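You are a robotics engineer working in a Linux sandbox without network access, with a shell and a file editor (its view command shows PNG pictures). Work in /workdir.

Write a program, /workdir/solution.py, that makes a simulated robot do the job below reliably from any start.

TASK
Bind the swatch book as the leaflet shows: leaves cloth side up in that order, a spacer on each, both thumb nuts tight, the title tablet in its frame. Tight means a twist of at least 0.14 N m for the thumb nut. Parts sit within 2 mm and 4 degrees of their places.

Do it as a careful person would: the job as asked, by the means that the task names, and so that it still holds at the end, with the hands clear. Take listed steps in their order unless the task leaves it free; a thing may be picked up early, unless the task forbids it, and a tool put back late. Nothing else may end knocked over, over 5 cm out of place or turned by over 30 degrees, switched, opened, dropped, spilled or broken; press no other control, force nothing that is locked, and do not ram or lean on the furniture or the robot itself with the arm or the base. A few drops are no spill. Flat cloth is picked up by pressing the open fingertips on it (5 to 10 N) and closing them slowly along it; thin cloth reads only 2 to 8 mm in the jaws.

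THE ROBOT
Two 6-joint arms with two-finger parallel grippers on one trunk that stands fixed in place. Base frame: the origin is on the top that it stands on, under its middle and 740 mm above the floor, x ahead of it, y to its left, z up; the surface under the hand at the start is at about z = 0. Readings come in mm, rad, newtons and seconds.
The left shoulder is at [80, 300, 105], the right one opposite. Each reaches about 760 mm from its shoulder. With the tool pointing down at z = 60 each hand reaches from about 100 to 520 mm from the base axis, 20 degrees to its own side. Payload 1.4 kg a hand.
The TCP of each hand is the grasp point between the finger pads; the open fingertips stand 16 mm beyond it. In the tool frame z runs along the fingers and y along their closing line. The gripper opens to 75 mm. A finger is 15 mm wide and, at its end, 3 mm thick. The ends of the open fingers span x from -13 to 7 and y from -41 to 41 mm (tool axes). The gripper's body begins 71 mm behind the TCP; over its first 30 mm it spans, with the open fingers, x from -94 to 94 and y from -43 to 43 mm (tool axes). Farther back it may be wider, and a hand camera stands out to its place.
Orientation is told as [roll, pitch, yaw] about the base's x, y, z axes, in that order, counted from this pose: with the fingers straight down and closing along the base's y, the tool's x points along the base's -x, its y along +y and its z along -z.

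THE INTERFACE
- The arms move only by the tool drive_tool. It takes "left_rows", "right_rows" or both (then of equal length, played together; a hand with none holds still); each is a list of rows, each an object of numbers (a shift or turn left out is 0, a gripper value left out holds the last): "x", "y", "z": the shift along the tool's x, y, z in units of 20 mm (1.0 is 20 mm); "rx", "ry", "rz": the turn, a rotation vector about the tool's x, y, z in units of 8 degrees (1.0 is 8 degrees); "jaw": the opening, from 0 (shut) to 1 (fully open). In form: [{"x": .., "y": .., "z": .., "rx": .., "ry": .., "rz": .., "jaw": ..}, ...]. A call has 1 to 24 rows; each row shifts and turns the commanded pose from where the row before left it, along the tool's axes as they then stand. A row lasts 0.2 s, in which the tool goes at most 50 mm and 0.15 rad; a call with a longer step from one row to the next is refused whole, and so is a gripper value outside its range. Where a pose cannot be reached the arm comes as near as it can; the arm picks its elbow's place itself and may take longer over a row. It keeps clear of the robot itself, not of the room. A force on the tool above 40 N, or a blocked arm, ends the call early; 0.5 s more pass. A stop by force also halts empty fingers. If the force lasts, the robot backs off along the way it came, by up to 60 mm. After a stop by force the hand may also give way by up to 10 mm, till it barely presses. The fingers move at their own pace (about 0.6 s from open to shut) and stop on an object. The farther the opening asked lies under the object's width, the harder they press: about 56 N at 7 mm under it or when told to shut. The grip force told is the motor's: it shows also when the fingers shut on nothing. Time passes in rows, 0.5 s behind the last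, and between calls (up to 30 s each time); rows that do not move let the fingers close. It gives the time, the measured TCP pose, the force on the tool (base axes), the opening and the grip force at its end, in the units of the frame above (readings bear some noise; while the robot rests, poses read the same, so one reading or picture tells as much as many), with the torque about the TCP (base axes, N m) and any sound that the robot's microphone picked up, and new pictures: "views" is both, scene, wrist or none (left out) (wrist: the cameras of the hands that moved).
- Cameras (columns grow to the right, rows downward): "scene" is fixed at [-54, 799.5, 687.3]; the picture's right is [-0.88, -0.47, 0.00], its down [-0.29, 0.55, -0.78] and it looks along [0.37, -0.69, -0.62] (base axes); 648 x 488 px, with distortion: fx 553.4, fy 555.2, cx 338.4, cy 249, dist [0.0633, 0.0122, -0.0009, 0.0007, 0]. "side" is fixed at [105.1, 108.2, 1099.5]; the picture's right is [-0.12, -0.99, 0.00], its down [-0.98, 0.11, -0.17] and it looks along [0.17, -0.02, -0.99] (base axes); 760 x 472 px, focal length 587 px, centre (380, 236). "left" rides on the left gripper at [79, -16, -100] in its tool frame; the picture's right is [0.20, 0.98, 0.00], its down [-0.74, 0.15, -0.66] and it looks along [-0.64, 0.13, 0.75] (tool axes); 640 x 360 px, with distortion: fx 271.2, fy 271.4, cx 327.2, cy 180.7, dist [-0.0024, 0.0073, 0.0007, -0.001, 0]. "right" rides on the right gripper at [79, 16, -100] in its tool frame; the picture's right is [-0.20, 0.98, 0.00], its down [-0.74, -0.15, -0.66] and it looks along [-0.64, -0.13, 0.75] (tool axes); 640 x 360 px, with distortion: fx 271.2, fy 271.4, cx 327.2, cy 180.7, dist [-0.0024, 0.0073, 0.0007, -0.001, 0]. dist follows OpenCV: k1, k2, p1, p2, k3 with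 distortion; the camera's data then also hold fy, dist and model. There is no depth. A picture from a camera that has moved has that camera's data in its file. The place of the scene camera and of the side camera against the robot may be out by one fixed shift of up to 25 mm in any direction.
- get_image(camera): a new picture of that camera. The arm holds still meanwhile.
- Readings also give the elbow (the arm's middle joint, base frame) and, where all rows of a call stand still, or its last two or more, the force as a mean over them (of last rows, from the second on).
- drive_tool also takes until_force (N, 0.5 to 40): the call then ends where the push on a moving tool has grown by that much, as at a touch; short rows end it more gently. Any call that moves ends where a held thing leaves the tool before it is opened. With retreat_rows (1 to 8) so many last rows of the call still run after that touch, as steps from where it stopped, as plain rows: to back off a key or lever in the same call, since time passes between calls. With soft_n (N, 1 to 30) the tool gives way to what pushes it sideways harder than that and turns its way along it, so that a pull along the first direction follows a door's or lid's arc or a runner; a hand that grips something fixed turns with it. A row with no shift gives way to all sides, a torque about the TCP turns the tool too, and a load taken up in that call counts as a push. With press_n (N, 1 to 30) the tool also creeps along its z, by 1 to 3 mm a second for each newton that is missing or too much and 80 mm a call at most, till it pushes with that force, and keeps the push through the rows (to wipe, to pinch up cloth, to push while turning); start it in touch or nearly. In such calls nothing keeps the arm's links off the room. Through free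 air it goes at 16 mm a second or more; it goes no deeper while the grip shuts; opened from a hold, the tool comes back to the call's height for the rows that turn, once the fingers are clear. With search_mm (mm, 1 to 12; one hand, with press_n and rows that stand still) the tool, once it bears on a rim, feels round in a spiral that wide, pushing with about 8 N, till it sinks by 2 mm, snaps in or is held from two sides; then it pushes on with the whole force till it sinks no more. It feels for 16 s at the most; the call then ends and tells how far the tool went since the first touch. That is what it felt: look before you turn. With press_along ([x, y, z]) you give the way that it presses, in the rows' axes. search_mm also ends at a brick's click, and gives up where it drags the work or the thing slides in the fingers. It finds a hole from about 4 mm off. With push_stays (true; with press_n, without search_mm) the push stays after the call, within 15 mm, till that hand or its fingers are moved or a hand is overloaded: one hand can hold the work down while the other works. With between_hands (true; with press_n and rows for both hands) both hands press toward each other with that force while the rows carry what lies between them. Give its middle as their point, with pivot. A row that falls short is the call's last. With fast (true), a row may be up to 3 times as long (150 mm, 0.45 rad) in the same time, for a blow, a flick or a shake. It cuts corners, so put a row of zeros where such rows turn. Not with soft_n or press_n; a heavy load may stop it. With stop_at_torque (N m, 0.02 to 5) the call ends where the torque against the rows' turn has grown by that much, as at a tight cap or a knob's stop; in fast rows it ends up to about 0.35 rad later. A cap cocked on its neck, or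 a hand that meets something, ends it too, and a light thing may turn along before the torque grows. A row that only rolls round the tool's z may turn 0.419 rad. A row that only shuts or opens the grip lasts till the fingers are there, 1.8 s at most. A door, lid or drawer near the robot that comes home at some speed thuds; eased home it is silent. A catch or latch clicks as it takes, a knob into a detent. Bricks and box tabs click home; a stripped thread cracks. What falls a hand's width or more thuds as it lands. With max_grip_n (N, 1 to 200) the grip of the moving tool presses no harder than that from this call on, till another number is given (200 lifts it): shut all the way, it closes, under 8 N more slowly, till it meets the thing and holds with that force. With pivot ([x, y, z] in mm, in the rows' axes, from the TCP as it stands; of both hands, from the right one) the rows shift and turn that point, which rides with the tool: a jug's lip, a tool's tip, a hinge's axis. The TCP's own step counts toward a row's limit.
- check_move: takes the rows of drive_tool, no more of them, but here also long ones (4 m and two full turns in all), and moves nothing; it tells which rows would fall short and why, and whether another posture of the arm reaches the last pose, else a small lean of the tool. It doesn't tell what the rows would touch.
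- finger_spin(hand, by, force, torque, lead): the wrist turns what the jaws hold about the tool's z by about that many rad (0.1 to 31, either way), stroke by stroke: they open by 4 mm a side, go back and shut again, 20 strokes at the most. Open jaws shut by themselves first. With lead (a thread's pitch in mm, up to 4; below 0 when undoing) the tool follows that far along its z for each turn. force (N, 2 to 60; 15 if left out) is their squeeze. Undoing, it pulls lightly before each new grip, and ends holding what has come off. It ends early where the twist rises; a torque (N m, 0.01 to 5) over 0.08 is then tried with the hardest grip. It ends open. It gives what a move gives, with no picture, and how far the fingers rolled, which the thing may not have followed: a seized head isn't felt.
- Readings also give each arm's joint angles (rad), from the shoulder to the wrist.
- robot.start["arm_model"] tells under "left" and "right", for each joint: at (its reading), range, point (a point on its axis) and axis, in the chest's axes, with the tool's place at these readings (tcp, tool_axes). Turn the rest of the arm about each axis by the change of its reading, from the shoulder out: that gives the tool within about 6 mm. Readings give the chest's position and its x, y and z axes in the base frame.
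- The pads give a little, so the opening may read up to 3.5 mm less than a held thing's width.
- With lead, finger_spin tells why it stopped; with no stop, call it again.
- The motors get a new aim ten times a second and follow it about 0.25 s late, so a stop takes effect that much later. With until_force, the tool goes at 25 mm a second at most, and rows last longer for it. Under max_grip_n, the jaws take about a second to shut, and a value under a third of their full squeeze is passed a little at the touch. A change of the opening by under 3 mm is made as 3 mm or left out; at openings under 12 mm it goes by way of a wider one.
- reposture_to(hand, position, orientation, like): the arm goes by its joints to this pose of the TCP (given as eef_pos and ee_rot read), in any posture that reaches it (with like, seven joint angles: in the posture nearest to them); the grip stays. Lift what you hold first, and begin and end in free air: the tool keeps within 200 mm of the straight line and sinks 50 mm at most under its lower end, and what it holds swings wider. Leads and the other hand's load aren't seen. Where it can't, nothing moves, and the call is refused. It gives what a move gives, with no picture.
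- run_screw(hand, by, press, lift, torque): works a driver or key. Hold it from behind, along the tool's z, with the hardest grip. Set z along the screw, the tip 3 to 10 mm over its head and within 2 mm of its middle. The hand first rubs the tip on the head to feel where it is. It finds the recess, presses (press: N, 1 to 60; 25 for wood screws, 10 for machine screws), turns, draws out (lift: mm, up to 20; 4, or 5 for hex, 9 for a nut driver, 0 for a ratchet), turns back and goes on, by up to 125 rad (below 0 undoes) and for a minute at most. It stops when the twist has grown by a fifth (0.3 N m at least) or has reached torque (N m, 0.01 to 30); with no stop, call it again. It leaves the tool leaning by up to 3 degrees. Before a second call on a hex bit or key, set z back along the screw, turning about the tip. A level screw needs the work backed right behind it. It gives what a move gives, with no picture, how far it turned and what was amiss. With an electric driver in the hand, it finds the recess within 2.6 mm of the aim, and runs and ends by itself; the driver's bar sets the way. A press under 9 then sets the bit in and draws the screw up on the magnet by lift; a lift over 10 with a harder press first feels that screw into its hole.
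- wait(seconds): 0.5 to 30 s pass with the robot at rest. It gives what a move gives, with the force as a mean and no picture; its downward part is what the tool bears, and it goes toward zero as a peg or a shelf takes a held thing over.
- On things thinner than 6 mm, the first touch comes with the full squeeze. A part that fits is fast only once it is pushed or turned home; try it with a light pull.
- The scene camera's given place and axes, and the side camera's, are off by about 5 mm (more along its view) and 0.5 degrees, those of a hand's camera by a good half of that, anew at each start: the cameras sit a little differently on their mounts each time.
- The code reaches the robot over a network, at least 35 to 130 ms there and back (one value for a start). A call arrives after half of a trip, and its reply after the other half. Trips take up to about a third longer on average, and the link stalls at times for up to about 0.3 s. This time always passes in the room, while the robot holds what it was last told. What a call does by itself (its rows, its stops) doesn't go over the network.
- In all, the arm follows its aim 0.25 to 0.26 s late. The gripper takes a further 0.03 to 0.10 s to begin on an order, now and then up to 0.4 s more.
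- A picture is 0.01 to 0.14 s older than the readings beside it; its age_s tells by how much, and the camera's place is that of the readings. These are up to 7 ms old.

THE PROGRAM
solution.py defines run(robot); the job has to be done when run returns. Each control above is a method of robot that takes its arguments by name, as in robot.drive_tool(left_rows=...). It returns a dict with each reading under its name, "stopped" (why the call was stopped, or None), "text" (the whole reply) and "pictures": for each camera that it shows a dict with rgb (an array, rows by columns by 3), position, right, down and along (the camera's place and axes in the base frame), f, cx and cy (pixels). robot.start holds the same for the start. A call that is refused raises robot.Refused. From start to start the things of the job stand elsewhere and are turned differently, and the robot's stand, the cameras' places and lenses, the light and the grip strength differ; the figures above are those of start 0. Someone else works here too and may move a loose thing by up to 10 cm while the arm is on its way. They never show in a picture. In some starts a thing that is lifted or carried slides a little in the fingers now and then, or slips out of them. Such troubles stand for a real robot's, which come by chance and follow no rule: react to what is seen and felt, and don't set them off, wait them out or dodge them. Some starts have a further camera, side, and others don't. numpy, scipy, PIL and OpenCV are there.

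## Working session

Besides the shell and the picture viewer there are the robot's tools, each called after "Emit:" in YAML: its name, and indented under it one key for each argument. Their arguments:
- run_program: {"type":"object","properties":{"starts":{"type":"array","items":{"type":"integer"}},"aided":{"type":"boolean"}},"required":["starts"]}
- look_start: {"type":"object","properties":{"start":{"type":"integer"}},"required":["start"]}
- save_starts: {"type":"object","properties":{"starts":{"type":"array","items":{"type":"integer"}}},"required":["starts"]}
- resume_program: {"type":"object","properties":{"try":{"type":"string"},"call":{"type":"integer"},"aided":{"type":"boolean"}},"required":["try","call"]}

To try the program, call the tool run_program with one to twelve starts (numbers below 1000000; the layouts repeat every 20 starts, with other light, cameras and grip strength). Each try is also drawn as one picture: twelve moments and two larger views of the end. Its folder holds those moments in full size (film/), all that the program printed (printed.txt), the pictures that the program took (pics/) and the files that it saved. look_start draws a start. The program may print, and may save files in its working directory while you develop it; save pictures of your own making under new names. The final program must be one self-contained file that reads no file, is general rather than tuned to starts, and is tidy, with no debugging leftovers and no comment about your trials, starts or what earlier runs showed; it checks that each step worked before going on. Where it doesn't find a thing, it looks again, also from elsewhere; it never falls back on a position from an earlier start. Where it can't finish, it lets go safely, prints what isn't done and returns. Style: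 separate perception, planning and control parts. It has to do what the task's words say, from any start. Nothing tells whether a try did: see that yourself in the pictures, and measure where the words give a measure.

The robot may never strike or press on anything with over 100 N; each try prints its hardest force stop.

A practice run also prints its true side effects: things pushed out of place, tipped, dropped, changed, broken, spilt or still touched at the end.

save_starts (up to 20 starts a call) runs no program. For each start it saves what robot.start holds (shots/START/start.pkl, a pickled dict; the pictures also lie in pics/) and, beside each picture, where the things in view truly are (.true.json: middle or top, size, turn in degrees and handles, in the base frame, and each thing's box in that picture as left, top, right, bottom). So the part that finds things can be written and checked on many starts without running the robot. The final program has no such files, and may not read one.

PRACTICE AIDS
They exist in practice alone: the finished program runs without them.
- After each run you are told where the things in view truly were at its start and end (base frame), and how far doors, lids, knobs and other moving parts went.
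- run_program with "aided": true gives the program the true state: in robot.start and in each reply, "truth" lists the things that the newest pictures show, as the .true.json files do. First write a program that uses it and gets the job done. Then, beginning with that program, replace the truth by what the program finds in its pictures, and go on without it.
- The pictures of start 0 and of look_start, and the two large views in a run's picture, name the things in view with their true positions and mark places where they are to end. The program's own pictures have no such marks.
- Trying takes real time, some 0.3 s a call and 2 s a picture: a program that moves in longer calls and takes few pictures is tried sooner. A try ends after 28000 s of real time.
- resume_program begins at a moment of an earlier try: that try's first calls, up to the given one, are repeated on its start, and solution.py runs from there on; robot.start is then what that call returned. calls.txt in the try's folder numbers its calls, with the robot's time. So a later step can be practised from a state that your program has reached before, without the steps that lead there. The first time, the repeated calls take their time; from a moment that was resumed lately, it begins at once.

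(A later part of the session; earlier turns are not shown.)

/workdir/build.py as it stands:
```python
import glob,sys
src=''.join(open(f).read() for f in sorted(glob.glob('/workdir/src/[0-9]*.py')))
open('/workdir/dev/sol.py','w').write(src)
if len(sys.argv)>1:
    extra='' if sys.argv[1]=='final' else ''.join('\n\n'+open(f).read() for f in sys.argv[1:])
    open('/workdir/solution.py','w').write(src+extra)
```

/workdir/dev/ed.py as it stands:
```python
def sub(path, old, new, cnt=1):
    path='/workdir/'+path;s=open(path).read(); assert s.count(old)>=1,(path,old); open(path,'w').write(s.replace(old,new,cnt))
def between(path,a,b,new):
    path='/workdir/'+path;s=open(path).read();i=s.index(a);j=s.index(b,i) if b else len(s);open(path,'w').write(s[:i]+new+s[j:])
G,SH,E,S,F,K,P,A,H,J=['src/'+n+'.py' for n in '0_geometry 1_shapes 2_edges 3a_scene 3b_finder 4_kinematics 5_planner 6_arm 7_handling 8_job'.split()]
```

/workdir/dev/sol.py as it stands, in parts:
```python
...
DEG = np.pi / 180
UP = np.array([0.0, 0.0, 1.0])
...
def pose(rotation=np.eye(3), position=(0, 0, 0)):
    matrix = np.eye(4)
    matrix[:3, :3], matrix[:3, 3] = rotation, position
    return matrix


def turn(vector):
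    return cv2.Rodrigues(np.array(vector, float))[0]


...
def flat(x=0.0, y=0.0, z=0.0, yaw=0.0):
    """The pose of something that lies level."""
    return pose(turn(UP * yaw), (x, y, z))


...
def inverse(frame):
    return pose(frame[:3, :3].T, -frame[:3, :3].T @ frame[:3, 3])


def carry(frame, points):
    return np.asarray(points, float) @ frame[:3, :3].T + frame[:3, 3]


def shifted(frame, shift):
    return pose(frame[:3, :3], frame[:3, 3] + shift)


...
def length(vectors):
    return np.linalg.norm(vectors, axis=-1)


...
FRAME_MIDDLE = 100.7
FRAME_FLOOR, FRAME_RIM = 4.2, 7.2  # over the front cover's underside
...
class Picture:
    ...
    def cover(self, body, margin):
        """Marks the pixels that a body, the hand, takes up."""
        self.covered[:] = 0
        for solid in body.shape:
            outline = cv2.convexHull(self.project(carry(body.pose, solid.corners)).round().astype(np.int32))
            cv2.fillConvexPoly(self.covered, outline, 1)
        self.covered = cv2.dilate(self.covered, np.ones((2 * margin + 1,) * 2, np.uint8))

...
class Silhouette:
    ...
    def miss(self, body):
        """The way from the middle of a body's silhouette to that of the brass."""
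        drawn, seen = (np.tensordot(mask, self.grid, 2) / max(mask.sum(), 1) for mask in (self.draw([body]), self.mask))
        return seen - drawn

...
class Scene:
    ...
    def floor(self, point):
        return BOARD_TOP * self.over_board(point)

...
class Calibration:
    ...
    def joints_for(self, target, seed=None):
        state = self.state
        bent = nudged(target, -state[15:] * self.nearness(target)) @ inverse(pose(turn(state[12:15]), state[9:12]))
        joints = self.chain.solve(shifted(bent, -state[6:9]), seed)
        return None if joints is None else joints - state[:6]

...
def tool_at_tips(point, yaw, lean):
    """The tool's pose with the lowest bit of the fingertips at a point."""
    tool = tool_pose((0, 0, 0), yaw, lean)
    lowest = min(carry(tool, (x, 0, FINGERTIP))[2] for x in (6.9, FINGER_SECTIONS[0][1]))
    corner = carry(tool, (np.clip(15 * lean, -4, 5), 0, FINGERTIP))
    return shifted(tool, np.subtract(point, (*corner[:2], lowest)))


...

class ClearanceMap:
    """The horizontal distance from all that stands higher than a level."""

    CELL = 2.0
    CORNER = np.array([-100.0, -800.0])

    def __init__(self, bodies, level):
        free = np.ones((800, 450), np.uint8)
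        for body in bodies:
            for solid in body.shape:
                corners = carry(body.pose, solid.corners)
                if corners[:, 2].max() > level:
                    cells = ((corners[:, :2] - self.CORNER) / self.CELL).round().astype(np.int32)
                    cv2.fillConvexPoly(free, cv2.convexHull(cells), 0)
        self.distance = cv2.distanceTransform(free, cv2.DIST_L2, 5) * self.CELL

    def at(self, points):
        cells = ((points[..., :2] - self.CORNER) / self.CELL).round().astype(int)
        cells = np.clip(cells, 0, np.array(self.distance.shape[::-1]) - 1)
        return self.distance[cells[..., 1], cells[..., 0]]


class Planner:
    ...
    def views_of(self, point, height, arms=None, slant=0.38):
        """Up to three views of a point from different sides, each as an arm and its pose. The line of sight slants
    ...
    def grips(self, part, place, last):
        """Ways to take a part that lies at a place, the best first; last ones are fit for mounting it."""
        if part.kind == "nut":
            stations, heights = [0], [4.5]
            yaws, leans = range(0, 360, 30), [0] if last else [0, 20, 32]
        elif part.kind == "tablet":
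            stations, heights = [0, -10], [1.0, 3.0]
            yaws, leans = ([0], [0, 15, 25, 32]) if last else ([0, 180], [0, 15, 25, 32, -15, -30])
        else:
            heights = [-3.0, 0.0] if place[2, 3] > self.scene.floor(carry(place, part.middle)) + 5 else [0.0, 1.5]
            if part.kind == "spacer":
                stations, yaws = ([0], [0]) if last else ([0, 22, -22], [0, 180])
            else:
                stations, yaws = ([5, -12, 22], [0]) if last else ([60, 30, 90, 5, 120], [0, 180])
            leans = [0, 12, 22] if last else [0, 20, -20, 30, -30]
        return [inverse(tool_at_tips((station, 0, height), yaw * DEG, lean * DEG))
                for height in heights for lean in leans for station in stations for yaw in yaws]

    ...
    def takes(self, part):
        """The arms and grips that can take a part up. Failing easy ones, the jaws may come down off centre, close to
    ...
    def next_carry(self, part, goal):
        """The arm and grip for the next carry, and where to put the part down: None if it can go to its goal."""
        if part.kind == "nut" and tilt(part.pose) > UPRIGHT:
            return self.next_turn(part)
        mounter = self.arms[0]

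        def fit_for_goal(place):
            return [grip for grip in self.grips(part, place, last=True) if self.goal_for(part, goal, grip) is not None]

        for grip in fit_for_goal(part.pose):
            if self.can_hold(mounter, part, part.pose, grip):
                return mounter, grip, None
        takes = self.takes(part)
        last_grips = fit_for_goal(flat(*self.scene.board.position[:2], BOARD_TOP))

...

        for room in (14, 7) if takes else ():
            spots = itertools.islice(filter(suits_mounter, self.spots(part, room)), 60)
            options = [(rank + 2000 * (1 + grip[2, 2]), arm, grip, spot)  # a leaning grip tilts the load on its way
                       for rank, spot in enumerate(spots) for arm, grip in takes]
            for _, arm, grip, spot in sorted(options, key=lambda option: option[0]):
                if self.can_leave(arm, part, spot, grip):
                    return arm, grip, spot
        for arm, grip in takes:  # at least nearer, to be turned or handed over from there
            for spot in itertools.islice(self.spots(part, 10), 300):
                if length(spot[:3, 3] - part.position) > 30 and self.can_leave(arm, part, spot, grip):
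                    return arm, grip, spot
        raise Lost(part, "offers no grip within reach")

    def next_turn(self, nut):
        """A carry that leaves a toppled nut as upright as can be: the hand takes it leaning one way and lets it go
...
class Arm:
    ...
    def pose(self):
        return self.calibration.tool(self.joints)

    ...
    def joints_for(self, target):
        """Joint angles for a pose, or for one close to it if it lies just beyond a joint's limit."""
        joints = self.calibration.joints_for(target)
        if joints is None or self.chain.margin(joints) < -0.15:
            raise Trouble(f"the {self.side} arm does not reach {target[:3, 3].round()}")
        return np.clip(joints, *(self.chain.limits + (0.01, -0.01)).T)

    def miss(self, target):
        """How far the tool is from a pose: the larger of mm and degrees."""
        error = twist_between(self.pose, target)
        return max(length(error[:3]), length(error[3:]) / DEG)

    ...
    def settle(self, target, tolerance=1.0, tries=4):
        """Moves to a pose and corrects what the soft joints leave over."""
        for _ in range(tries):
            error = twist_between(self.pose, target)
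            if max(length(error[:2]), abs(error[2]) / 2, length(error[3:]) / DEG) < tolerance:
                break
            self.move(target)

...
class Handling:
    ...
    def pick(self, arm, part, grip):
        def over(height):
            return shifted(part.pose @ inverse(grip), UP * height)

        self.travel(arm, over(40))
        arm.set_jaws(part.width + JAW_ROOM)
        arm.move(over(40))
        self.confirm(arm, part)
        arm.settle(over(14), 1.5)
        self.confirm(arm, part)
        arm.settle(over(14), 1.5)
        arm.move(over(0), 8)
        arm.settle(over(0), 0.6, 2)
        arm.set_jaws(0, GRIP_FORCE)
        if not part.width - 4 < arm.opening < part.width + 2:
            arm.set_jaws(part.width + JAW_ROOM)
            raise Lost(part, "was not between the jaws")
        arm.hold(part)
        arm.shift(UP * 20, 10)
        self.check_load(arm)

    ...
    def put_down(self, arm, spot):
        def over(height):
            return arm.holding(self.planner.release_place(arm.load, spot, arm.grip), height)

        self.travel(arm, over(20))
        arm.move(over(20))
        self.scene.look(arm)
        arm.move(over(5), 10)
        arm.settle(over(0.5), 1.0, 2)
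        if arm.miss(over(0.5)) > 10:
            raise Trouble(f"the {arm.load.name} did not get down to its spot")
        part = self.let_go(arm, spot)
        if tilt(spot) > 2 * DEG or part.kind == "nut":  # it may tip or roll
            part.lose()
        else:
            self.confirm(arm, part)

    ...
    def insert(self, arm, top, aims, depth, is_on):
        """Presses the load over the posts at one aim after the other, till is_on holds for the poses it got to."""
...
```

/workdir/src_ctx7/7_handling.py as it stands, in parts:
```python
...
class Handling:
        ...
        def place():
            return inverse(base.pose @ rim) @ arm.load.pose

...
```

View /workdir/runs/047_start316/film.png

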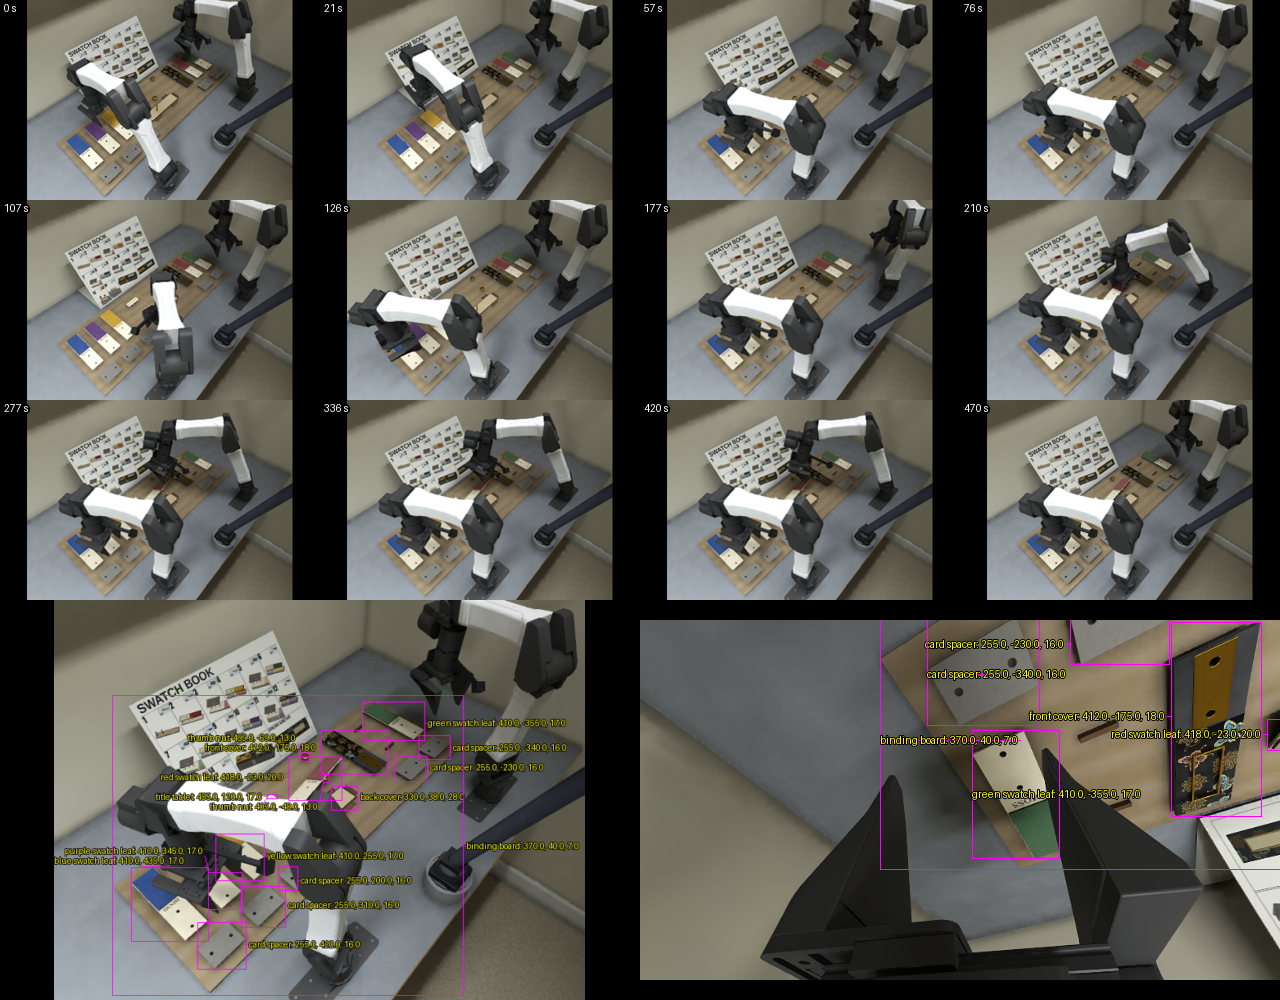

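```bash
cd /workdir && ls runs/047_start316/pics/*.png | wc -l; grep -n get_image runs/047_start316/calls.txt | awk '{printf "%s@%s ",NR,$2}' | cut -c1-900; ls runs/047_start316/pics/*.png | sed 's/.*\///; s/.png//' | tr '\n' ' ' | cut -c1-700; cat src/3b_finder.py | sed -n '/def find_parts/,$p'
```

```text
81
1@1.3 2@2.7 3@7.4 4@9.4 5@11.1 6@15.6 7@18.5 8@19.8 9@21.4 10@27.2 11@29.2 12@31.0 13@35.4 14@38.0 15@44.1 16@61.0 17@65.3 18@70.8 19@79.8 20@83.3 21@90.0 22@101.2 23@106.7 24@113.6 25@119.6 26@126.2 27@131.3 28@143.9 29@149.6 30@157.2 31@164.1 32@171.1 33@176.7 34@190.2 35@191.8 36@198.8 37@208.2 38@214.4 39@220.7 40@224.8 41@229.0 42@240.8 43@244.7 44@248.9 45@260.0 46@263.8 47@268.1 48@278.8 49@282.6 50@287.4 51@298.3 52@302.4 53@307.0 54@318.3 55@322.3 56@326.9 57@338.3 58@342.3 59@346.6 60@357.6 61@361.5 62@365.7 63@377.0 64@381.1 65@385.4 66@396.1 67@400.0 68@404.6 69@415.9 70@419.8 71@424.1 72@434.8 73@438.7 74@443.0 75@454.1 76@457.9 77@462.1 
000_left 000_right 000_scene 000_side 002_left 004_left 008_left 010_left 012_left 015_left 017_left 019_right 022_right 026_right 028_right 030_right 033_right 035_right 039_left 043_right 046_right 050_right 054_left 057_left 061_left 065_left 068_left 071_left 074_left 077_left 079_left 083_right 086_right 088_right 091_right 093_right 096_right 101_right 103_right 111_right 116_right 123_right 127_right 130_right 132_right 136_right 138_right 140_right 144_right 146_right 148_right 152_right 154_right 156_right 160_right 162_right 164_right 168_right 170_right 172_right 176_right 178_right 180_right 184_right 186_right 188_right 192_right 194_right 196_right 200_right 202_right 204_right
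    def find_parts(self, pictures):
        """Enters the missing parts that show in two or more pictures; nuts, and parts that lie on others, only from
        close ones. Gives the points where such pictures are lacking, the likeliest first."""
        missing, hints = [part for part in self.scene.parts if not part.found], []
        for picture in pictures if missing else ():
            picture.plan = picture.plan or PlanView(picture, self.scene.over_board)
        for name in dict.fromkeys(part.name for part in missing):
            alike = [part for part in missing if part.name == name]
            candidates = [(score, self.covers(picture, middle), picture, middle, yaw) for picture in pictures
                          for score, middle, yaw in picture.plan.candidates(alike[0])]
            candidates.sort(key=lambda candidate: 0.4 * candidate[1] - candidate[0])
            for score, overlaps, picture, middle, yaw in candidates[:len(pictures) * len(alike) + 4]:
                if not alike or self.is_known(picture, alike[0], middle) or self.is_printed(picture, middle):
                    continue
                support, place = self.first_fit(picture, alike[0], middle, yaw)
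                trial, distance = alike[0].at(place), CLOSE if overlaps or name == "nut" else FAR
                views = [view for view in pictures if view.shows_well(trial, distance)]
                if support > 0.3 and len(views) < 2:
                    hints.append((score * support * (0.5 if overlaps else 1), name, trial.centre))
                elif support > 0.3:
                    place = self.locate(views, trial, 0.65 if overlaps else 0.55)
                    if place is not None:
                        self.scene.enter(alike.pop(0), place)
        lacking = {part.name for part in missing if not part.found}
        return [hint for hint in sorted(hints, key=lambda hint: -hint[0]) if hint[1] in lacking]

    def covers(self, picture, point):
        """Whether a known thing, the board aside, shows at a point."""
        return bool(np.isfinite(cast_rays(self.scene.bodies[1:], picture.eye, point[None])[0][0]))

    def is_printed(self, picture, point):
        """Whether a point lies behind the leaflet, which shows pictures of the parts."""
        return cast_rays([self.scene.leaflet], picture.eye, point[None])[0][0] < 1.03

    def find_again(self, pictures, part):
        """Enters a part that has gone if it lies where it was, or right under there."""
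        fallen = flat(*part.position[:2], self.scene.level_under(part, part.pose), heading(part.pose))
        for guess in (part.pose, fallen) if pictures and part.kind != "nut" else ():
            support, place = self.scene.try_pose(pictures, part, guess, NEAR)
            if support > 0.75:
                return self.scene.enter(part, place)

    def is_known(self, picture, part, point):
        """Whether a point lies in line with a found part of the same name."""
        sight = unit(point - picture.eye)
        return any(length(np.cross(other.centre - picture.eye, sight)) < 0.6 * part.width
                   for other in self.scene.parts if other.found and other.name == part.name)

    def first_fit(self, picture, part, point, yaw):
        """Fits a part where the line of sight to a point meets what is known."""
        to_table = picture.eye[2] / (picture.eye - point)[2]
        way = min(cast_rays(self.scene.bodies, picture.eye, point[None])[0][0], to_table)
        level = (picture.eye + way * (point - picture.eye))[2]
        guess = flat(*point, yaw) @ flat(*-part.middle * (1, 1, 1.5))
        guess = slid(part, guess, picture.eye, level + (4 if level < RISER_TOP and part.kind != "nut" else 0))
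        return self.scene.try_pose([picture], part, guess, ROUGH)

    def locate(self, views, part, needed):
        """The pose of a part if it shows near its guessed one in most views, or None."""
        sightings = [(view, *self.scene.try_pose([view], part, part.pose, ROUGH)) for view in views]
        sightings = sorted(sightings, key=lambda sighting: -sighting[1])[:max(2, len(views) * 3 // 4)]
        if sightings[-1][1] < 0.3:
            return None
        views, supports, places = zip(*sightings)
        if part.kind == "nut":
            support, place = self.fit_stance(views, part, places)
        else:
            scatter, place = self.fit_level(views, part, places)
            support = np.mean(supports) * (scatter < 2.5)
            if support < 0.8 and all(view.shows_well(part, CLOSE) for view in views):
                askew = self.scene.try_pose(views, part, place, ASKEW)
                support, place = askew if askew[0] > support + 0.12 else (support, place)
        sunken = min(body.distance(part.at(place).points()).min() for body in self.scene.bodies)
        return place if support > needed and sunken > -2.5 else None

    def fit_level(self, views, part, places):
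        """Lays a flat part on the level on which the views agree best; gives their scatter and its pose."""
        levels = {self.scene.level_under(part, part.pose), self.scene.floor(part.centre)}
        trials = []
        for level in levels | ({RISER_TOP} if self.scene.over_board(part.centre) else set()):
            laid = np.array([slid(part, place, view.eye, level) for view, place in zip(views, places)])
            middle = np.median(laid[:, :3, 3], axis=0)
            scatter = np.median(length(laid[:, :3, 3] - middle)) - 0.4 * (level == RISER_TOP)
            trials.append((scatter, flat(*middle, heading(laid.mean(axis=0)))))
        return min(trials, key=lambda trial: trial[0])

    def fit_stance(self, views, nut, places):
        """Stands a nut in the way that fits its silhouettes best; gives how well, and its pose."""
        level, trials = self.scene.level_under(nut, nut.pose), []
        silhouettes = [self.scene.silhouette(view, nut.at(place)) for view, place in zip(views, places)]
        for angle in NUT_STANCES:
            for yaw in np.arange(0, 360, 10 if 0 < angle < np.pi else 360) * DEG:
                turned = flat(yaw=yaw) @ pose(turn((0, angle, 0)))
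                head = carry(turned, UP * NUT_HEAD)
                height = level + head[2] - carry(turned, nut.skeleton)[:, 2].min()
                feet = [slid(nut, place, view.eye, height - NUT_HEAD)[:3, 3] for view, place in zip(views, places)]
                trial = nut.at(shifted(turned, np.mean(feet, axis=0) + UP * NUT_HEAD - head))
                score = np.mean([silhouette.overlap(trial) for silhouette in silhouettes]) + 0.025 * (angle == 0)
                if angle == np.pi:
                    bore = np.mean([silhouette.is_dark_at(trial.position) for silhouette in silhouettes])
                    score += 0.4 * (bore - 0.5)
                trials.append((score, trial))
        return self.scene.trace(views, max(trials, key=lambda trial: trial[0])[1], LEVEL_AXES)

    def read_leaflet(self, picture):
        """The cloths in the leaflet's order, or None. The leaflet leans along one of the board's long sides."""
        book = self.scene.board.pose
        side = np.sign(book[:3, 1] @ picture.pose[:3, 2])
        foot = book @ flat(np.mean(BOARD_X), BOARD_Y[int(side > 0)], BOARD_TOP, side * np.pi / 2)
        places = np.array([foot @ flat(back, 0, 0, yaw * DEG) @ pose(turn((0, LEAFLET_LEAN, 0))) @ flat(0, aside, up)
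                           for back in range(-5, 50, 9) for yaw in (-4, 0, 4)
                           for aside in range(-120, 121, 4) for up in (-6, -3, 0, 3, 6)])
        samples = np.array([[(0, y + dy, z + dz) for dy, dz in ((-9, -2), (0, -2.5), (0, 2.5), (9, 2), (0, 20))]
                            for y, z in LEAFLET_CLOTHS]).reshape(-1, 3)
        pixels = picture.project(samples @ places[:, :3, :3].transpose(0, 2, 1) + places[:, None, :3, 3])
        tones = tone(picture.colours(pixels)).reshape(len(places), 5, 5, 3)
        hues = (tones[:, :, :4] - tones[:, :, 4:])[..., 1:]
        cloths = np.array([tone(COLOURS[cloth]) - tone(COLOURS["paper"]) for cloth in CLOTHS])[:, 1:]
        errors = length(hues[:, :, :, None] - 1.2 * cloths) / length(cloths)
        shown = picture.shows(pixels).reshape(-1, 5, 5).all(axis=2)
        fits = np.exp(-2 * errors ** 2).mean(axis=2) * shown[..., None]
        orders = np.array(list(itertools.permutations(range(5))))
        scores = fits[:, np.arange(5), orders].min(axis=2)
        place, order = np.unravel_index(scores.argmax(), scores.shape)
        if scores.max() < 0.35:
            return None
        self.scene.leaflet = Body("leaflet", leaflet_shape(), places[place])
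        self.scene.fixtures.append(self.scene.leaflet)
        return [CLOTHS[k] for k in orders[order]]
```

```bash
cd /workdir && python - <<'E'
import cv2,numpy as np
N='012_left 028_right 039_left 046_right 054_left 057_left 116_right 123_right 130_right'.split()
I=[cv2.resize(cv2.imread(f'runs/047_start316/pics/{n}.png'),(480,270),interpolation=cv2.INTER_AREA) for n in N]
for i,n in zip(I,N): cv2.putText(i,n,(5,20),0,0.6,(0,255,255),2)
cv2.imwrite('v/m316.png',np.vstack([np.hstack(I[k:k+3]) for k in (0,3,6)]))
E
```

```text
(no output)
```

View /workdir/v/m316.png

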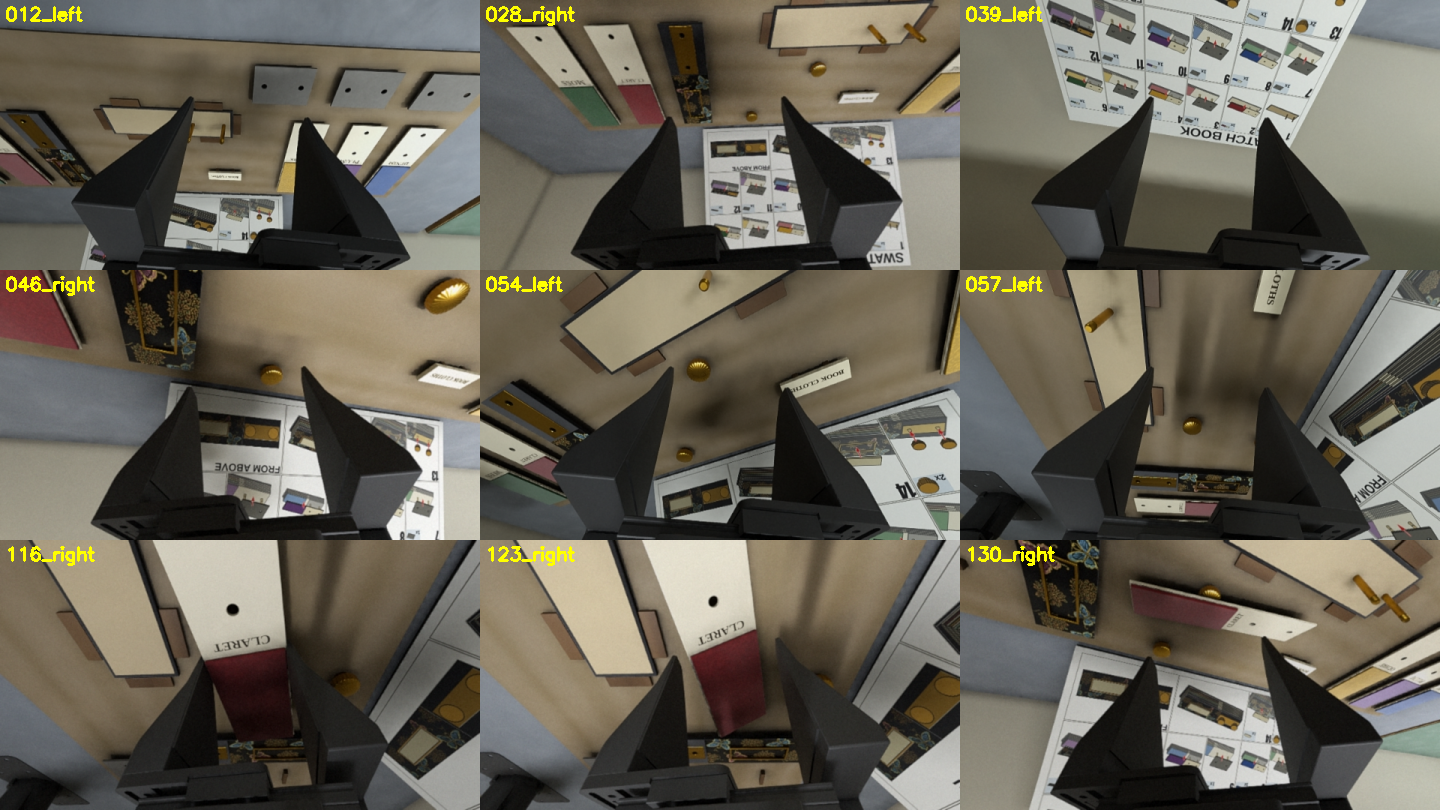

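```bash
cd /workdir && ls runs/046_start303/state_* | head -3; cat > dev/z1.py <<'E'
import sys,pickle,glob,time
sys.path.insert(0,'/workdir/dev')
from sol import *
np.set_printoptions(precision=1,suppress=True,linewidth=200)
def pz(p): return np.r_[p[:3,3],Rotation.from_matrix(p[:3,:3]).as_euler('xyz',degrees=True)].round(1)
def load():
    n,by,job=pickle.load(open(sorted(glob.glob('/workdir/runs/046_start303/state_*'))[0],'rb'));return job
for name in sys.argv[1:]:
  for roll in (10,20,30,-10,-20,-30):
    job=load();sc=job.scene
    W=inverse(flat(330,97,0,-90*DEG)@inverse(sc.board.pose))
    part=next(p for p in sc.parts if p.name==name);nuts=[p for p in sc.parts if p.kind=='nut']
    nuts[0].pose=W@flat(499,-69,6)
    P=W@flat(418,-23,0,-80*DEG)@pose(turn((roll*DEG,0,0)))@flat(*-part.middle)
    P=shifted(P,UP*(6-carry(P,part.skeleton)[:,2].min()));part.pose=P
    d=min(12.5/np.tan(abs(roll)*DEG),part.width*np.cos(roll*DEG))+10-part.width/2*np.cos(roll*DEG)
    nuts[1].pose=W@flat(418,-23,6,-80*DEG)@flat(20,np.sign(roll)*d)
    t=time.time()
    try:
        n=len(job.planner.takes(part))
        arm,grip,spot=job.planner.next_carry(part,sc.back_cover.pose@flat(z=4.4));r=(arm.side,pz(inverse(grip)),spot is not None and pz(spot))
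    except Trouble as e: r=e
    print(name,roll,'takes',n,r,'%.1fs'%(time.time()-t))
E
python build.py; OMP_NUM_THREADS=1 python dev/z1.py "red leaf" spacer
```

```text
runs/046_start303/state_0053.pkl
runs/046_start303/state_0076.pkl
runs/046_start303/state_0110.pkl
red leaf 10 takes 36 ('left', array([  5. ,   0. ,  17.5, 180. ,   0. , 180. ]), False) 0.7s
red leaf 20 takes 0 the red leaf offers no grip within reach 4.9s
red leaf 30 takes 0 the red leaf offers no grip within reach 4.9s
red leaf -10 takes 19 ('left', array([  3.6,   0. ,  18.9, 180. ,  22. , 180. ]), False) 0.7s
red leaf -20 takes 0 the red leaf offers no grip within reach 5.2s
red leaf -30 takes 0 the red leaf offers no grip within reach 5.4s
spacer 10 takes 14 ('left', array([ -0.3,   0. ,  18.6, 180. ,  12. , 180. ]), False) 0.4s
spacer 20 takes 0 the spacer offers no grip within reach 2.9s
spacer 30 takes 0 the spacer offers no grip within reach 2.9s
spacer -10 takes 8 ('right', array([  1.7,   0. ,  18.3, 180. , -20. , 180. ]), array([236. ,   8.4,   6. ,   0. ,   0. , -29. ])) 1.1s
spacer -20 takes 0 the spacer offers no grip within reach 2.9s
spacer -30 takes 0 the spacer offers no grip within reach 3.0s
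```

```bash
cd /workdir && tail -32 runs/047_start314/calls.txt | awk '{printf "%s %s %s|",$1,$2,substr($4,1,3)}'; echo; grep -v "drive_tool$\|get_image$" runs/047_start314/calls.txt | head; grep -h "did not get to" runs/0[34]*/log.txt | sort | uniq -c; python - <<'E'
import cv2,numpy as np,glob,json
F=sorted(glob.glob('runs/047_start314/pics/*.png'),key=lambda f:int(f.split('/')[-1].split('_')[0]))[-6:]
I=[cv2.resize(cv2.imread(f),(480,270),interpolation=cv2.INTER_AREA) for f in F]
for i,n in zip(I,F):
    cv2.putText(i,n.split('/')[-1],(5,20),0,0.6,(0,255,255),2);j=json.load(open(n[:-3]+'json'));print(n[-14:],j['position'],np.round(j['along'],2))
cv2.imwrite('v/m314.png',np.vstack([np.hstack(I[k:k+3]) for k in (0,3)]))
E
for f in runs/04[26]_*/log.txt; do awk '/find_parts/{l=$0} /#### next/{print l; exit}' $f | cut -c1-60; done | sort | uniq -c | awk '{printf "%s:%s ",$3,$6}'
```

```text
861 1236.1 dri|862 1237.1 dri|863 1237.1 get|864 1238.6 dri|865 1239.5 dri|866 1240.5 dri|867 1241.5 dri|868 1241.5 get|869 1243.0 dri|870 1244.0 dri|871 1244.9 dri|872 1245.9 dri|873 1246.9 dri|874 1247.8 dri|875 1248.9 dri|876 1250.6 dri|877 1252.2 dri|878 1255.2 dri|879 1255.9 dri|880 1258.8 dri|881 1262.2 dri|882 1263.3 dri|883 1263.4 get|884 1268.4 dri|885 1272.4 dri|886 1273.4 dri|887 1273.4 get|888 1277.9 dri|889 1278.0 get|890 1282.7 dri|891 1282.7 get|892 1288.1 dri|
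      1 Trying again: the right arm did not get to [332. -40. 100.].
s/920_left.png [303.3, 11.6, 164.6] [ 0.15 -0.72 -0.68]
s/925_left.png [302.7, 11.4, 160.7] [ 0.15 -0.72 -0.68]
s/941_left.png [180.2, 132.2, 300.4] [ 0.83 -0.01 -0.56]
/945_right.png [322.7, -112.3, 217.1] [ 0.11  0.68 -0.73]
/947_right.png [269.7, -88.6, 213.6] [ 0.62  0.36 -0.7 ]
/949_right.png [257.6, -29.9, 213.8] [ 0.64 -0.26 -0.72]
11:[] 14:[] 14:[] 14:[] 14:[] 14:[] 14:[] 17:[] 17:[] 17:[] 
```

View /workdir/v/m314.png

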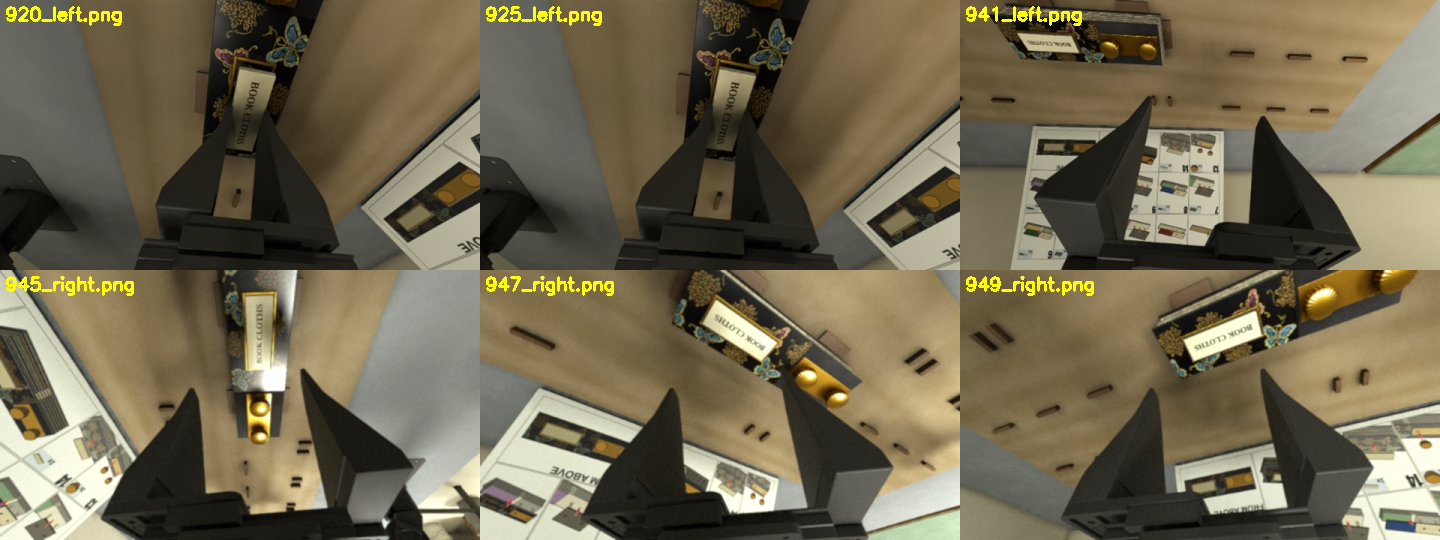

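```bash
cd /workdir && f=$(grep -l "did not get to" runs/0[34]*/log.txt); echo $f; grep -B4 -A8 "did not get to" $f | cut -c1-260; grep -h STOPPED runs/0[34]*/log.txt | sed 's/STOPPED [0-9]*//; s/row [0-9]*//; s/at [0-9]* N//' | sort | uniq -c | cut -c1-250
```

```text
runs/031_start34/log.txt
  look 908 l [317. -62.  62.] innov [ 0.   0.5 -0.3  0.1  0.1  0.1] n335 0.87 t0.5 F [-2.3, 4.0, 0.2]
      load 1.00 [317.5 -62.6  45.9   0.1   0.  -90.6] dgrip [-0.2  0.   0.2 -0.1 -0.1  0. ]  ERR [-0.6 -0.   0.4] yaw -88.9/-89.0 tilt 0.1/1
      measure front cover 0.83 [319.1  37.8  37.7   0.    0.  -90.7] d [-0.2 -0.1  0.1  0.   0.   0. ] ERR [-1.  -0.6  0.3] yaw -89.1/-90.0 tilt 0.0/0
      home_in 914 tries 6 [ 0.05 -0.31 -0.72 -0.02  0.07 -0.07]
Trying again: the right arm did not get to [332. -40. 100.].
919 #### next tablet t 1535.0 cpu 100
  find_parts 0 t0.0 missing ['tablet', 'nut'] hints []
  look 924 l [275. 141. 207.] innov [-2.2 -1.1  1.1 -0.1 -0.2 -0.2] n878 0.69 t2.1 F [1.7, -0.9, 1.2]
  find_parts 1 t0.6 missing ['tablet', 'nut'] hints [(0.4, 'tablet', [317.0, -63.0, 44.0]), (0.2, 'nut', [311.0, 23.0, 55.0]), (0.11, 'tablet', [318.0, -33.0, 44.0]), (0.08, 'nut', [315.0, 32.0, 50.0])]
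  look 927 r [336. -52. 122.] innov [-0.6  0.9 -1.7 -0.4 -0.   0.1] n517 0.74 t1.8 F [3.7, 3.5, 2.8]
  look 929 r [336. -65. 120.] innov [-0.6 -0.3  0.4 -0.2 -0.3  0.1] n927 0.82 t0.9 F [3.3, 3.6, 1.0]
  look 931 r [325. -82. 115.] innov [ 0.1  0.  -0.7 -0.2  0.3  0.3] n638 0.81 t0.8 F [6.0, 5.3, 3.2]
    FOUND tablet [317.7 -63.4  41.9   0.    0.  -91.2] ERR [-0.4 -0.8  0.4] yaw -89.5/-90.0 tilt 0.0/0
     10     drive_tool stopped in  (left hand): the force on the tool passed its limit  (the readings are from after the stop); the commanded pose is now the measured one
      4     drive_tool stopped in  (left hand): the held thing left the tool; the commanded pose is now the measured one
      4     drive_tool stopped in  (right hand): the held thing left the tool; the commanded pose is now the measured one
```

```bash
cd /workdir && sed -n '912,928p' runs/031_start34/calls.txt | awk '{printf "%s %s %s|",$1,$2,substr($4,1,3)}'; echo; tail -14 runs/046_start301/calls.txt | awk '{printf "%s %s %s|",$1,$2,substr($4,1,3)}'; echo; sed -n 8,48p src/4_kinematics.py; cat > dev/z2.py <<'E'
import sys,pickle,glob,time
sys.path.insert(0,'/workdir/dev')
from sol import *
np.set_printoptions(precision=2,suppress=True,linewidth=200)
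n,by,job=pickle.load(open(sorted(glob.glob('/workdir/runs/046_start301/state_*'))[-1],'rb'))
sc=job.scene;cover=next(p for p in sc.parts if p.kind=='front cover')
pt=carry(cover.pose,(FRAME_MIDDLE,0,FRAME_FLOOR+2))
print(job.arms[1].joints,job.arms[1].chain.limits.T)
for d in (0,-12):
  for arm,tool in job.planner.views_of(pt+(d,d,0),100): print(arm.side,tool[:3,3],arm.joints_for(tool))
E
OMP_NUM_THREADS=1 python dev/z2.py
```

```text
912 1526.3 dri|913 1527.4 dri|914 1528.3 dri|915 1529.3 dri|916 1530.9 dri|917 1531.9 dri|918 1534.2 dri|919 1535.0 dri|920 1537.3 dri|921 1539.9 dri|922 1542.1 dri|923 1543.2 dri|924 1543.3 get|925 1549.4 dri|926 1553.2 dri|927 1553.2 get|928 1558.0 dri|
920 1397.0 dri|921 1398.0 dri|922 1399.1 dri|923 1400.1 dri|924 1401.5 dri|925 1405.8 dri|926 1409.6 dri|927 1410.8 dri|928 1411.0 get|929 1415.0 dri|930 1415.2 get|931 1419.6 dri|932 1419.7 get|933 1424.0 dri|


class Chain:
    """An arm's kinematics as the robot tells them."""

    def __init__(self, model, chest):
        self.home, self.limits = np.array(model["at"])[JOINTS], np.array(model["range"])[JOINTS]
        self.axes, self.points = unit(np.array(model["axis"])[JOINTS]), np.array(model["point"])[JOINTS] + chest
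        self.tool = pose(Rotation.from_matrix(np.array(model["tool_axes"]).T).as_matrix(), np.add(model["tcp"], chest))

    def forward(self, joints):
        """The tool's pose and its twist per radian of each joint."""
        rotation, shift = np.eye(3), np.zeros(3)
        axes, points = np.zeros((2, 6, 3))
        for k, (axis, point, angle) in enumerate(zip(self.axes, self.points, joints - self.home)):
            axes[k], points[k] = rotation @ axis, rotation @ point + shift
            rotation = rotation @ turn(axis * angle)
            shift = points[k] - rotation @ point
        tool = pose(rotation, shift) @ self.tool
        return tool, np.vstack([np.cross(axes, tool[:3, 3] - points).T, axes.T])

    def solve(self, target, seed=None):
        """Joint angles for a pose, regardless of their limits, or None."""
        if seed is None:
            reach = target[:3, 3] - self.points[0]
            bearing = np.arctan2(reach[1], reach[0])
            seed = self.home + np.array([bearing, 0, 0, 0, 0, wrapped(tool_yaw(target) - bearing)]) * self.axes[:, 2]
        joints, weights = np.array(seed, float), np.array([1, 1, 1, 200, 200, 200])
        for _ in range(25):
            tool, jacobian = self.forward(joints)
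            error, jacobian = twist_between(tool, target) * weights, jacobian * weights[:, None]
            if length(error) < 0.01:
                return np.r_[joints[:5], wrapped(joints[5])]
            step = np.linalg.solve(jacobian.T @ jacobian + 25 * np.eye(6), jacobian.T @ error)
            joints += step * min(1, 0.5 / np.abs(step).max())
        return None

    def margin(self, joints):
        """How far the joints are from their limits."""
        return min((joints - self.limits[:, 0]).min(), (self.limits[:, 1] - joints).min())

[-0.25 -0.05  1.79  1.45  1.55 -0.04] [[-2.58 -1.54  0.03 -1.54  0.03 -2.06]
 [ 3.02  2.06  3.05  1.54  3.11  2.06]]
right [342.5  -35.18 100.  ] [ 0.81  0.63  1.11  1.46  1.57 -0.91]
right [338.29 -64.4  100.  ] [ 0.67  0.34  1.52  1.07  1.55 -0.09]
right [335.63 -73.01 100.  ] [0.57 0.5  1.3  1.39 1.55 0.77]
right [330.59 -47.26 100.  ] [ 0.81  0.55  1.23  1.41  1.57 -0.91]
right [336.89 -68.01 100.  ] [ 0.67  0.59  1.16  1.44  1.56 -0.09]
right [323.51 -85.07 100.  ] [0.56 0.43 1.4  1.35 1.55 0.76]
```

```bash
cd /workdir && cat > dev/e122.py <<'E'
from ed import *
sub(P,'''class ClearanceMap:
''','''def cant(part, place):
    """The sideways slope of a flat part that has one long edge propped up; otherwise 0."""
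    angle = np.arctan2(place[2, 1], place[2, 2])
    return angle if part.kind != "nut" and part.width * abs(np.sin(angle)) > 5 else 0.0


class ClearanceMap:
''')
sub(P,'''        """Ways to take a part that lies at a place, the best first; last ones are fit for mounting it."""
''','''        """Ways to take a part that lies at a place, the best first; last ones are fit for mounting it. The jaws stay
        level on a canted part, and reach down to its lower edge."""
        canted = pose(turn((cant(part, place), 0, 0)))
        low = -part.width / 2 * abs(canted[2, 1])
''')
sub(P,'''            heights = [-3.0, 0.0] if place[2, 3] > self.scene.floor(carry(place, part.middle)) + 5 else [0.0, 1.5]
''','''            is_raised = place[2, 3] + low > self.scene.floor(carry(place, part.middle)) + 5
            heights = [-3.0, 0.0] if is_raised else [0.0, 1.5]
''')
sub(P,'''[inverse(tool_at_tips((station, 0, height), yaw * DEG, lean * DEG))
''','''[inverse(tool_at_tips((station, 0, low + height), yaw * DEG, lean * DEG)) @ canted
''')
sub(P,'''            return self.next_turn(part)
''','''            return self.next_turn(part)
        if cant(part, part.pose):
            return self.next_shift(part, self.takes(part))
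''')
between(P,'        for arm, grip in takes:  # at least nearer','                if length(spot[:3, 3] - part.position) > 30','''        return self.next_shift(part, takes)

    def next_shift(self, part, takes):
        """A carry to some other spot, to go on from there. A canted part tips level as it is let go."""
        spots = list(itertools.islice(self.spots(part, 10, pose(turn((cant(part, part.pose), 0, 0)))), 300))
        for arm, grip in takes:
            for spot in spots:
''')
sub(H,'''        if not part.width - 4 < arm.opening < part.width + 2:
''','''        if not part.width * np.cos(cant(part, part.pose)) - 4 < arm.opening < part.width + 2:
''')
sub(H,'''        arm.settle(over(0.5), 1.0, 2)
        if arm.miss(over(0.5)) > 10:
''','''        if arm.miss(over(5)) < 7:  # or else it has met something, and is left lying on that
            arm.settle(over(0.5), 1.0, 2)
        if arm.miss(over(0.5)) > 18:
''')
E
cd dev && python e122.py && cd .. && python build.py dev/logproxy.py && OMP_NUM_THREADS=1 python dev/z1.py "red leaf" spacer "front cover" | cut -c1-170
```

```text
red leaf 10 takes 36 ('right', array([ 120. ,    2. ,   11.1, -170. ,    0. , -180. ]), array([256. , -45. ,  10.7,  10. ,   0. , 111. ])) 1.2s
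red leaf 20 takes 44 ('right', array([ 120. ,    2.3,    6.4, -160. ,    0. , -180. ]), array([264.5, -41. ,  15.2,  20. ,   0. , 121. ])) 1.1s
red leaf 30 takes 66 ('right', array([ 60. ,   1.3,   2.2, 150. ,   0. ,   0. ]), array([236.4,  65.4,  19.5,  30. ,   0. , -89. ])) 1.2s
red leaf -10 takes 36 ('right', array([120. ,  -2. ,  11.1, 170. ,   0. , 180. ]), array([256.9, -44.7,  10.7, -10. ,   0. , 111. ])) 1.2s
red leaf -20 takes 44 ('right', array([120. ,  -2.3,   6.4, 160. ,   0. , 180. ]), array([257.3, -44.5,  15.2, -20. ,   0. , 111. ])) 1.2s
red leaf -30 takes 66 ('right', array([  60. ,   -1.3,    2.2, -150. ,    0. ,   -0. ]), array([233.7,  65.3,  19.5, -30. ,   0. , -89. ])) 1.2s
spacer 10 takes 11 ('left', array([ -22.8,    2.2,   12.5, -169.4,   19.7, -176.4]), array([236.3,   8.4,  10.7,  10. ,   0. , -89. ])) 0.7s
spacer 20 takes 18 ('left', array([  -0.8,    2.8,    7.7, -158.8,   18.7, -172.9]), array([236.5,   8.4,  15.2,  20. ,   0. , -89. ])) 0.7s
spacer 30 takes 41 ('right', array([  0. ,   1.3,   2.2, 150. ,   0. ,   0. ]), array([236.8,   8.4,  19.4,  30. ,   0. , -89. ])) 0.7s
spacer -10 takes 11 ('left', array([-22.8,  -2.2,  12.5, 169.4,  19.7, 176.4]), array([235.8,   8.4,  10.7, -10. ,   0. , -89. ])) 0.7s
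spacer -20 takes 18 ('left', array([ -0.8,  -2.8,   7.7, 158.8,  18.7, 172.9]), array([235.5,   8.4,  15.2, -20. ,   0. , -89. ])) 0.7s
spacer -30 takes 42 ('right', array([   0. ,   -1.3,    2.2, -150. ,    0. ,   -0. ]), array([235.3,   8.4,  19.4, -30. ,   0. , -89. ])) 0.7s
front cover 10 takes 36 ('right', array([ 120. ,    1.9,   11. , -170. ,    0. , -180. ]), array([256.5, -46.9,  10.8,  10. ,   0. , 111. ])) 1.2s
front cover 20 takes 44 ('right', array([ 120. ,    2.2,    6. , -160. ,    0. , -180. ]), array([265.3, -42.8,  15.5,  20. ,   0. , 121. ])) 1.2s
front cover 30 takes 65 ('right', array([ 60. ,   1. ,   1.7, 150. ,   0. ,   0. ]), array([236.8,  67.4,  19.9,  30. ,   0. , -89. ])) 1.2s
front cover -10 takes 36 ('right', array([120. ,  -1.9,  11. , 170. ,   0. , 180. ]), array([257.7, -46.5,  10.8, -10. ,   0. , 111. ])) 1.2s
front cover -20 takes 44 ('right', array([120. ,  -2.2,   6. , 160. ,   0. , 180. ]), array([258.3, -46.3,  15.5, -20. ,   0. , 111. ])) 1.2s
front cover -30 takes 66 ('right', array([  60. ,   -1. ,    1.7, -150. ,    0. ,   -0. ]), array([233.2,  67.3,  19.9, -30. ,   0. , -89. ])) 1.2s
```

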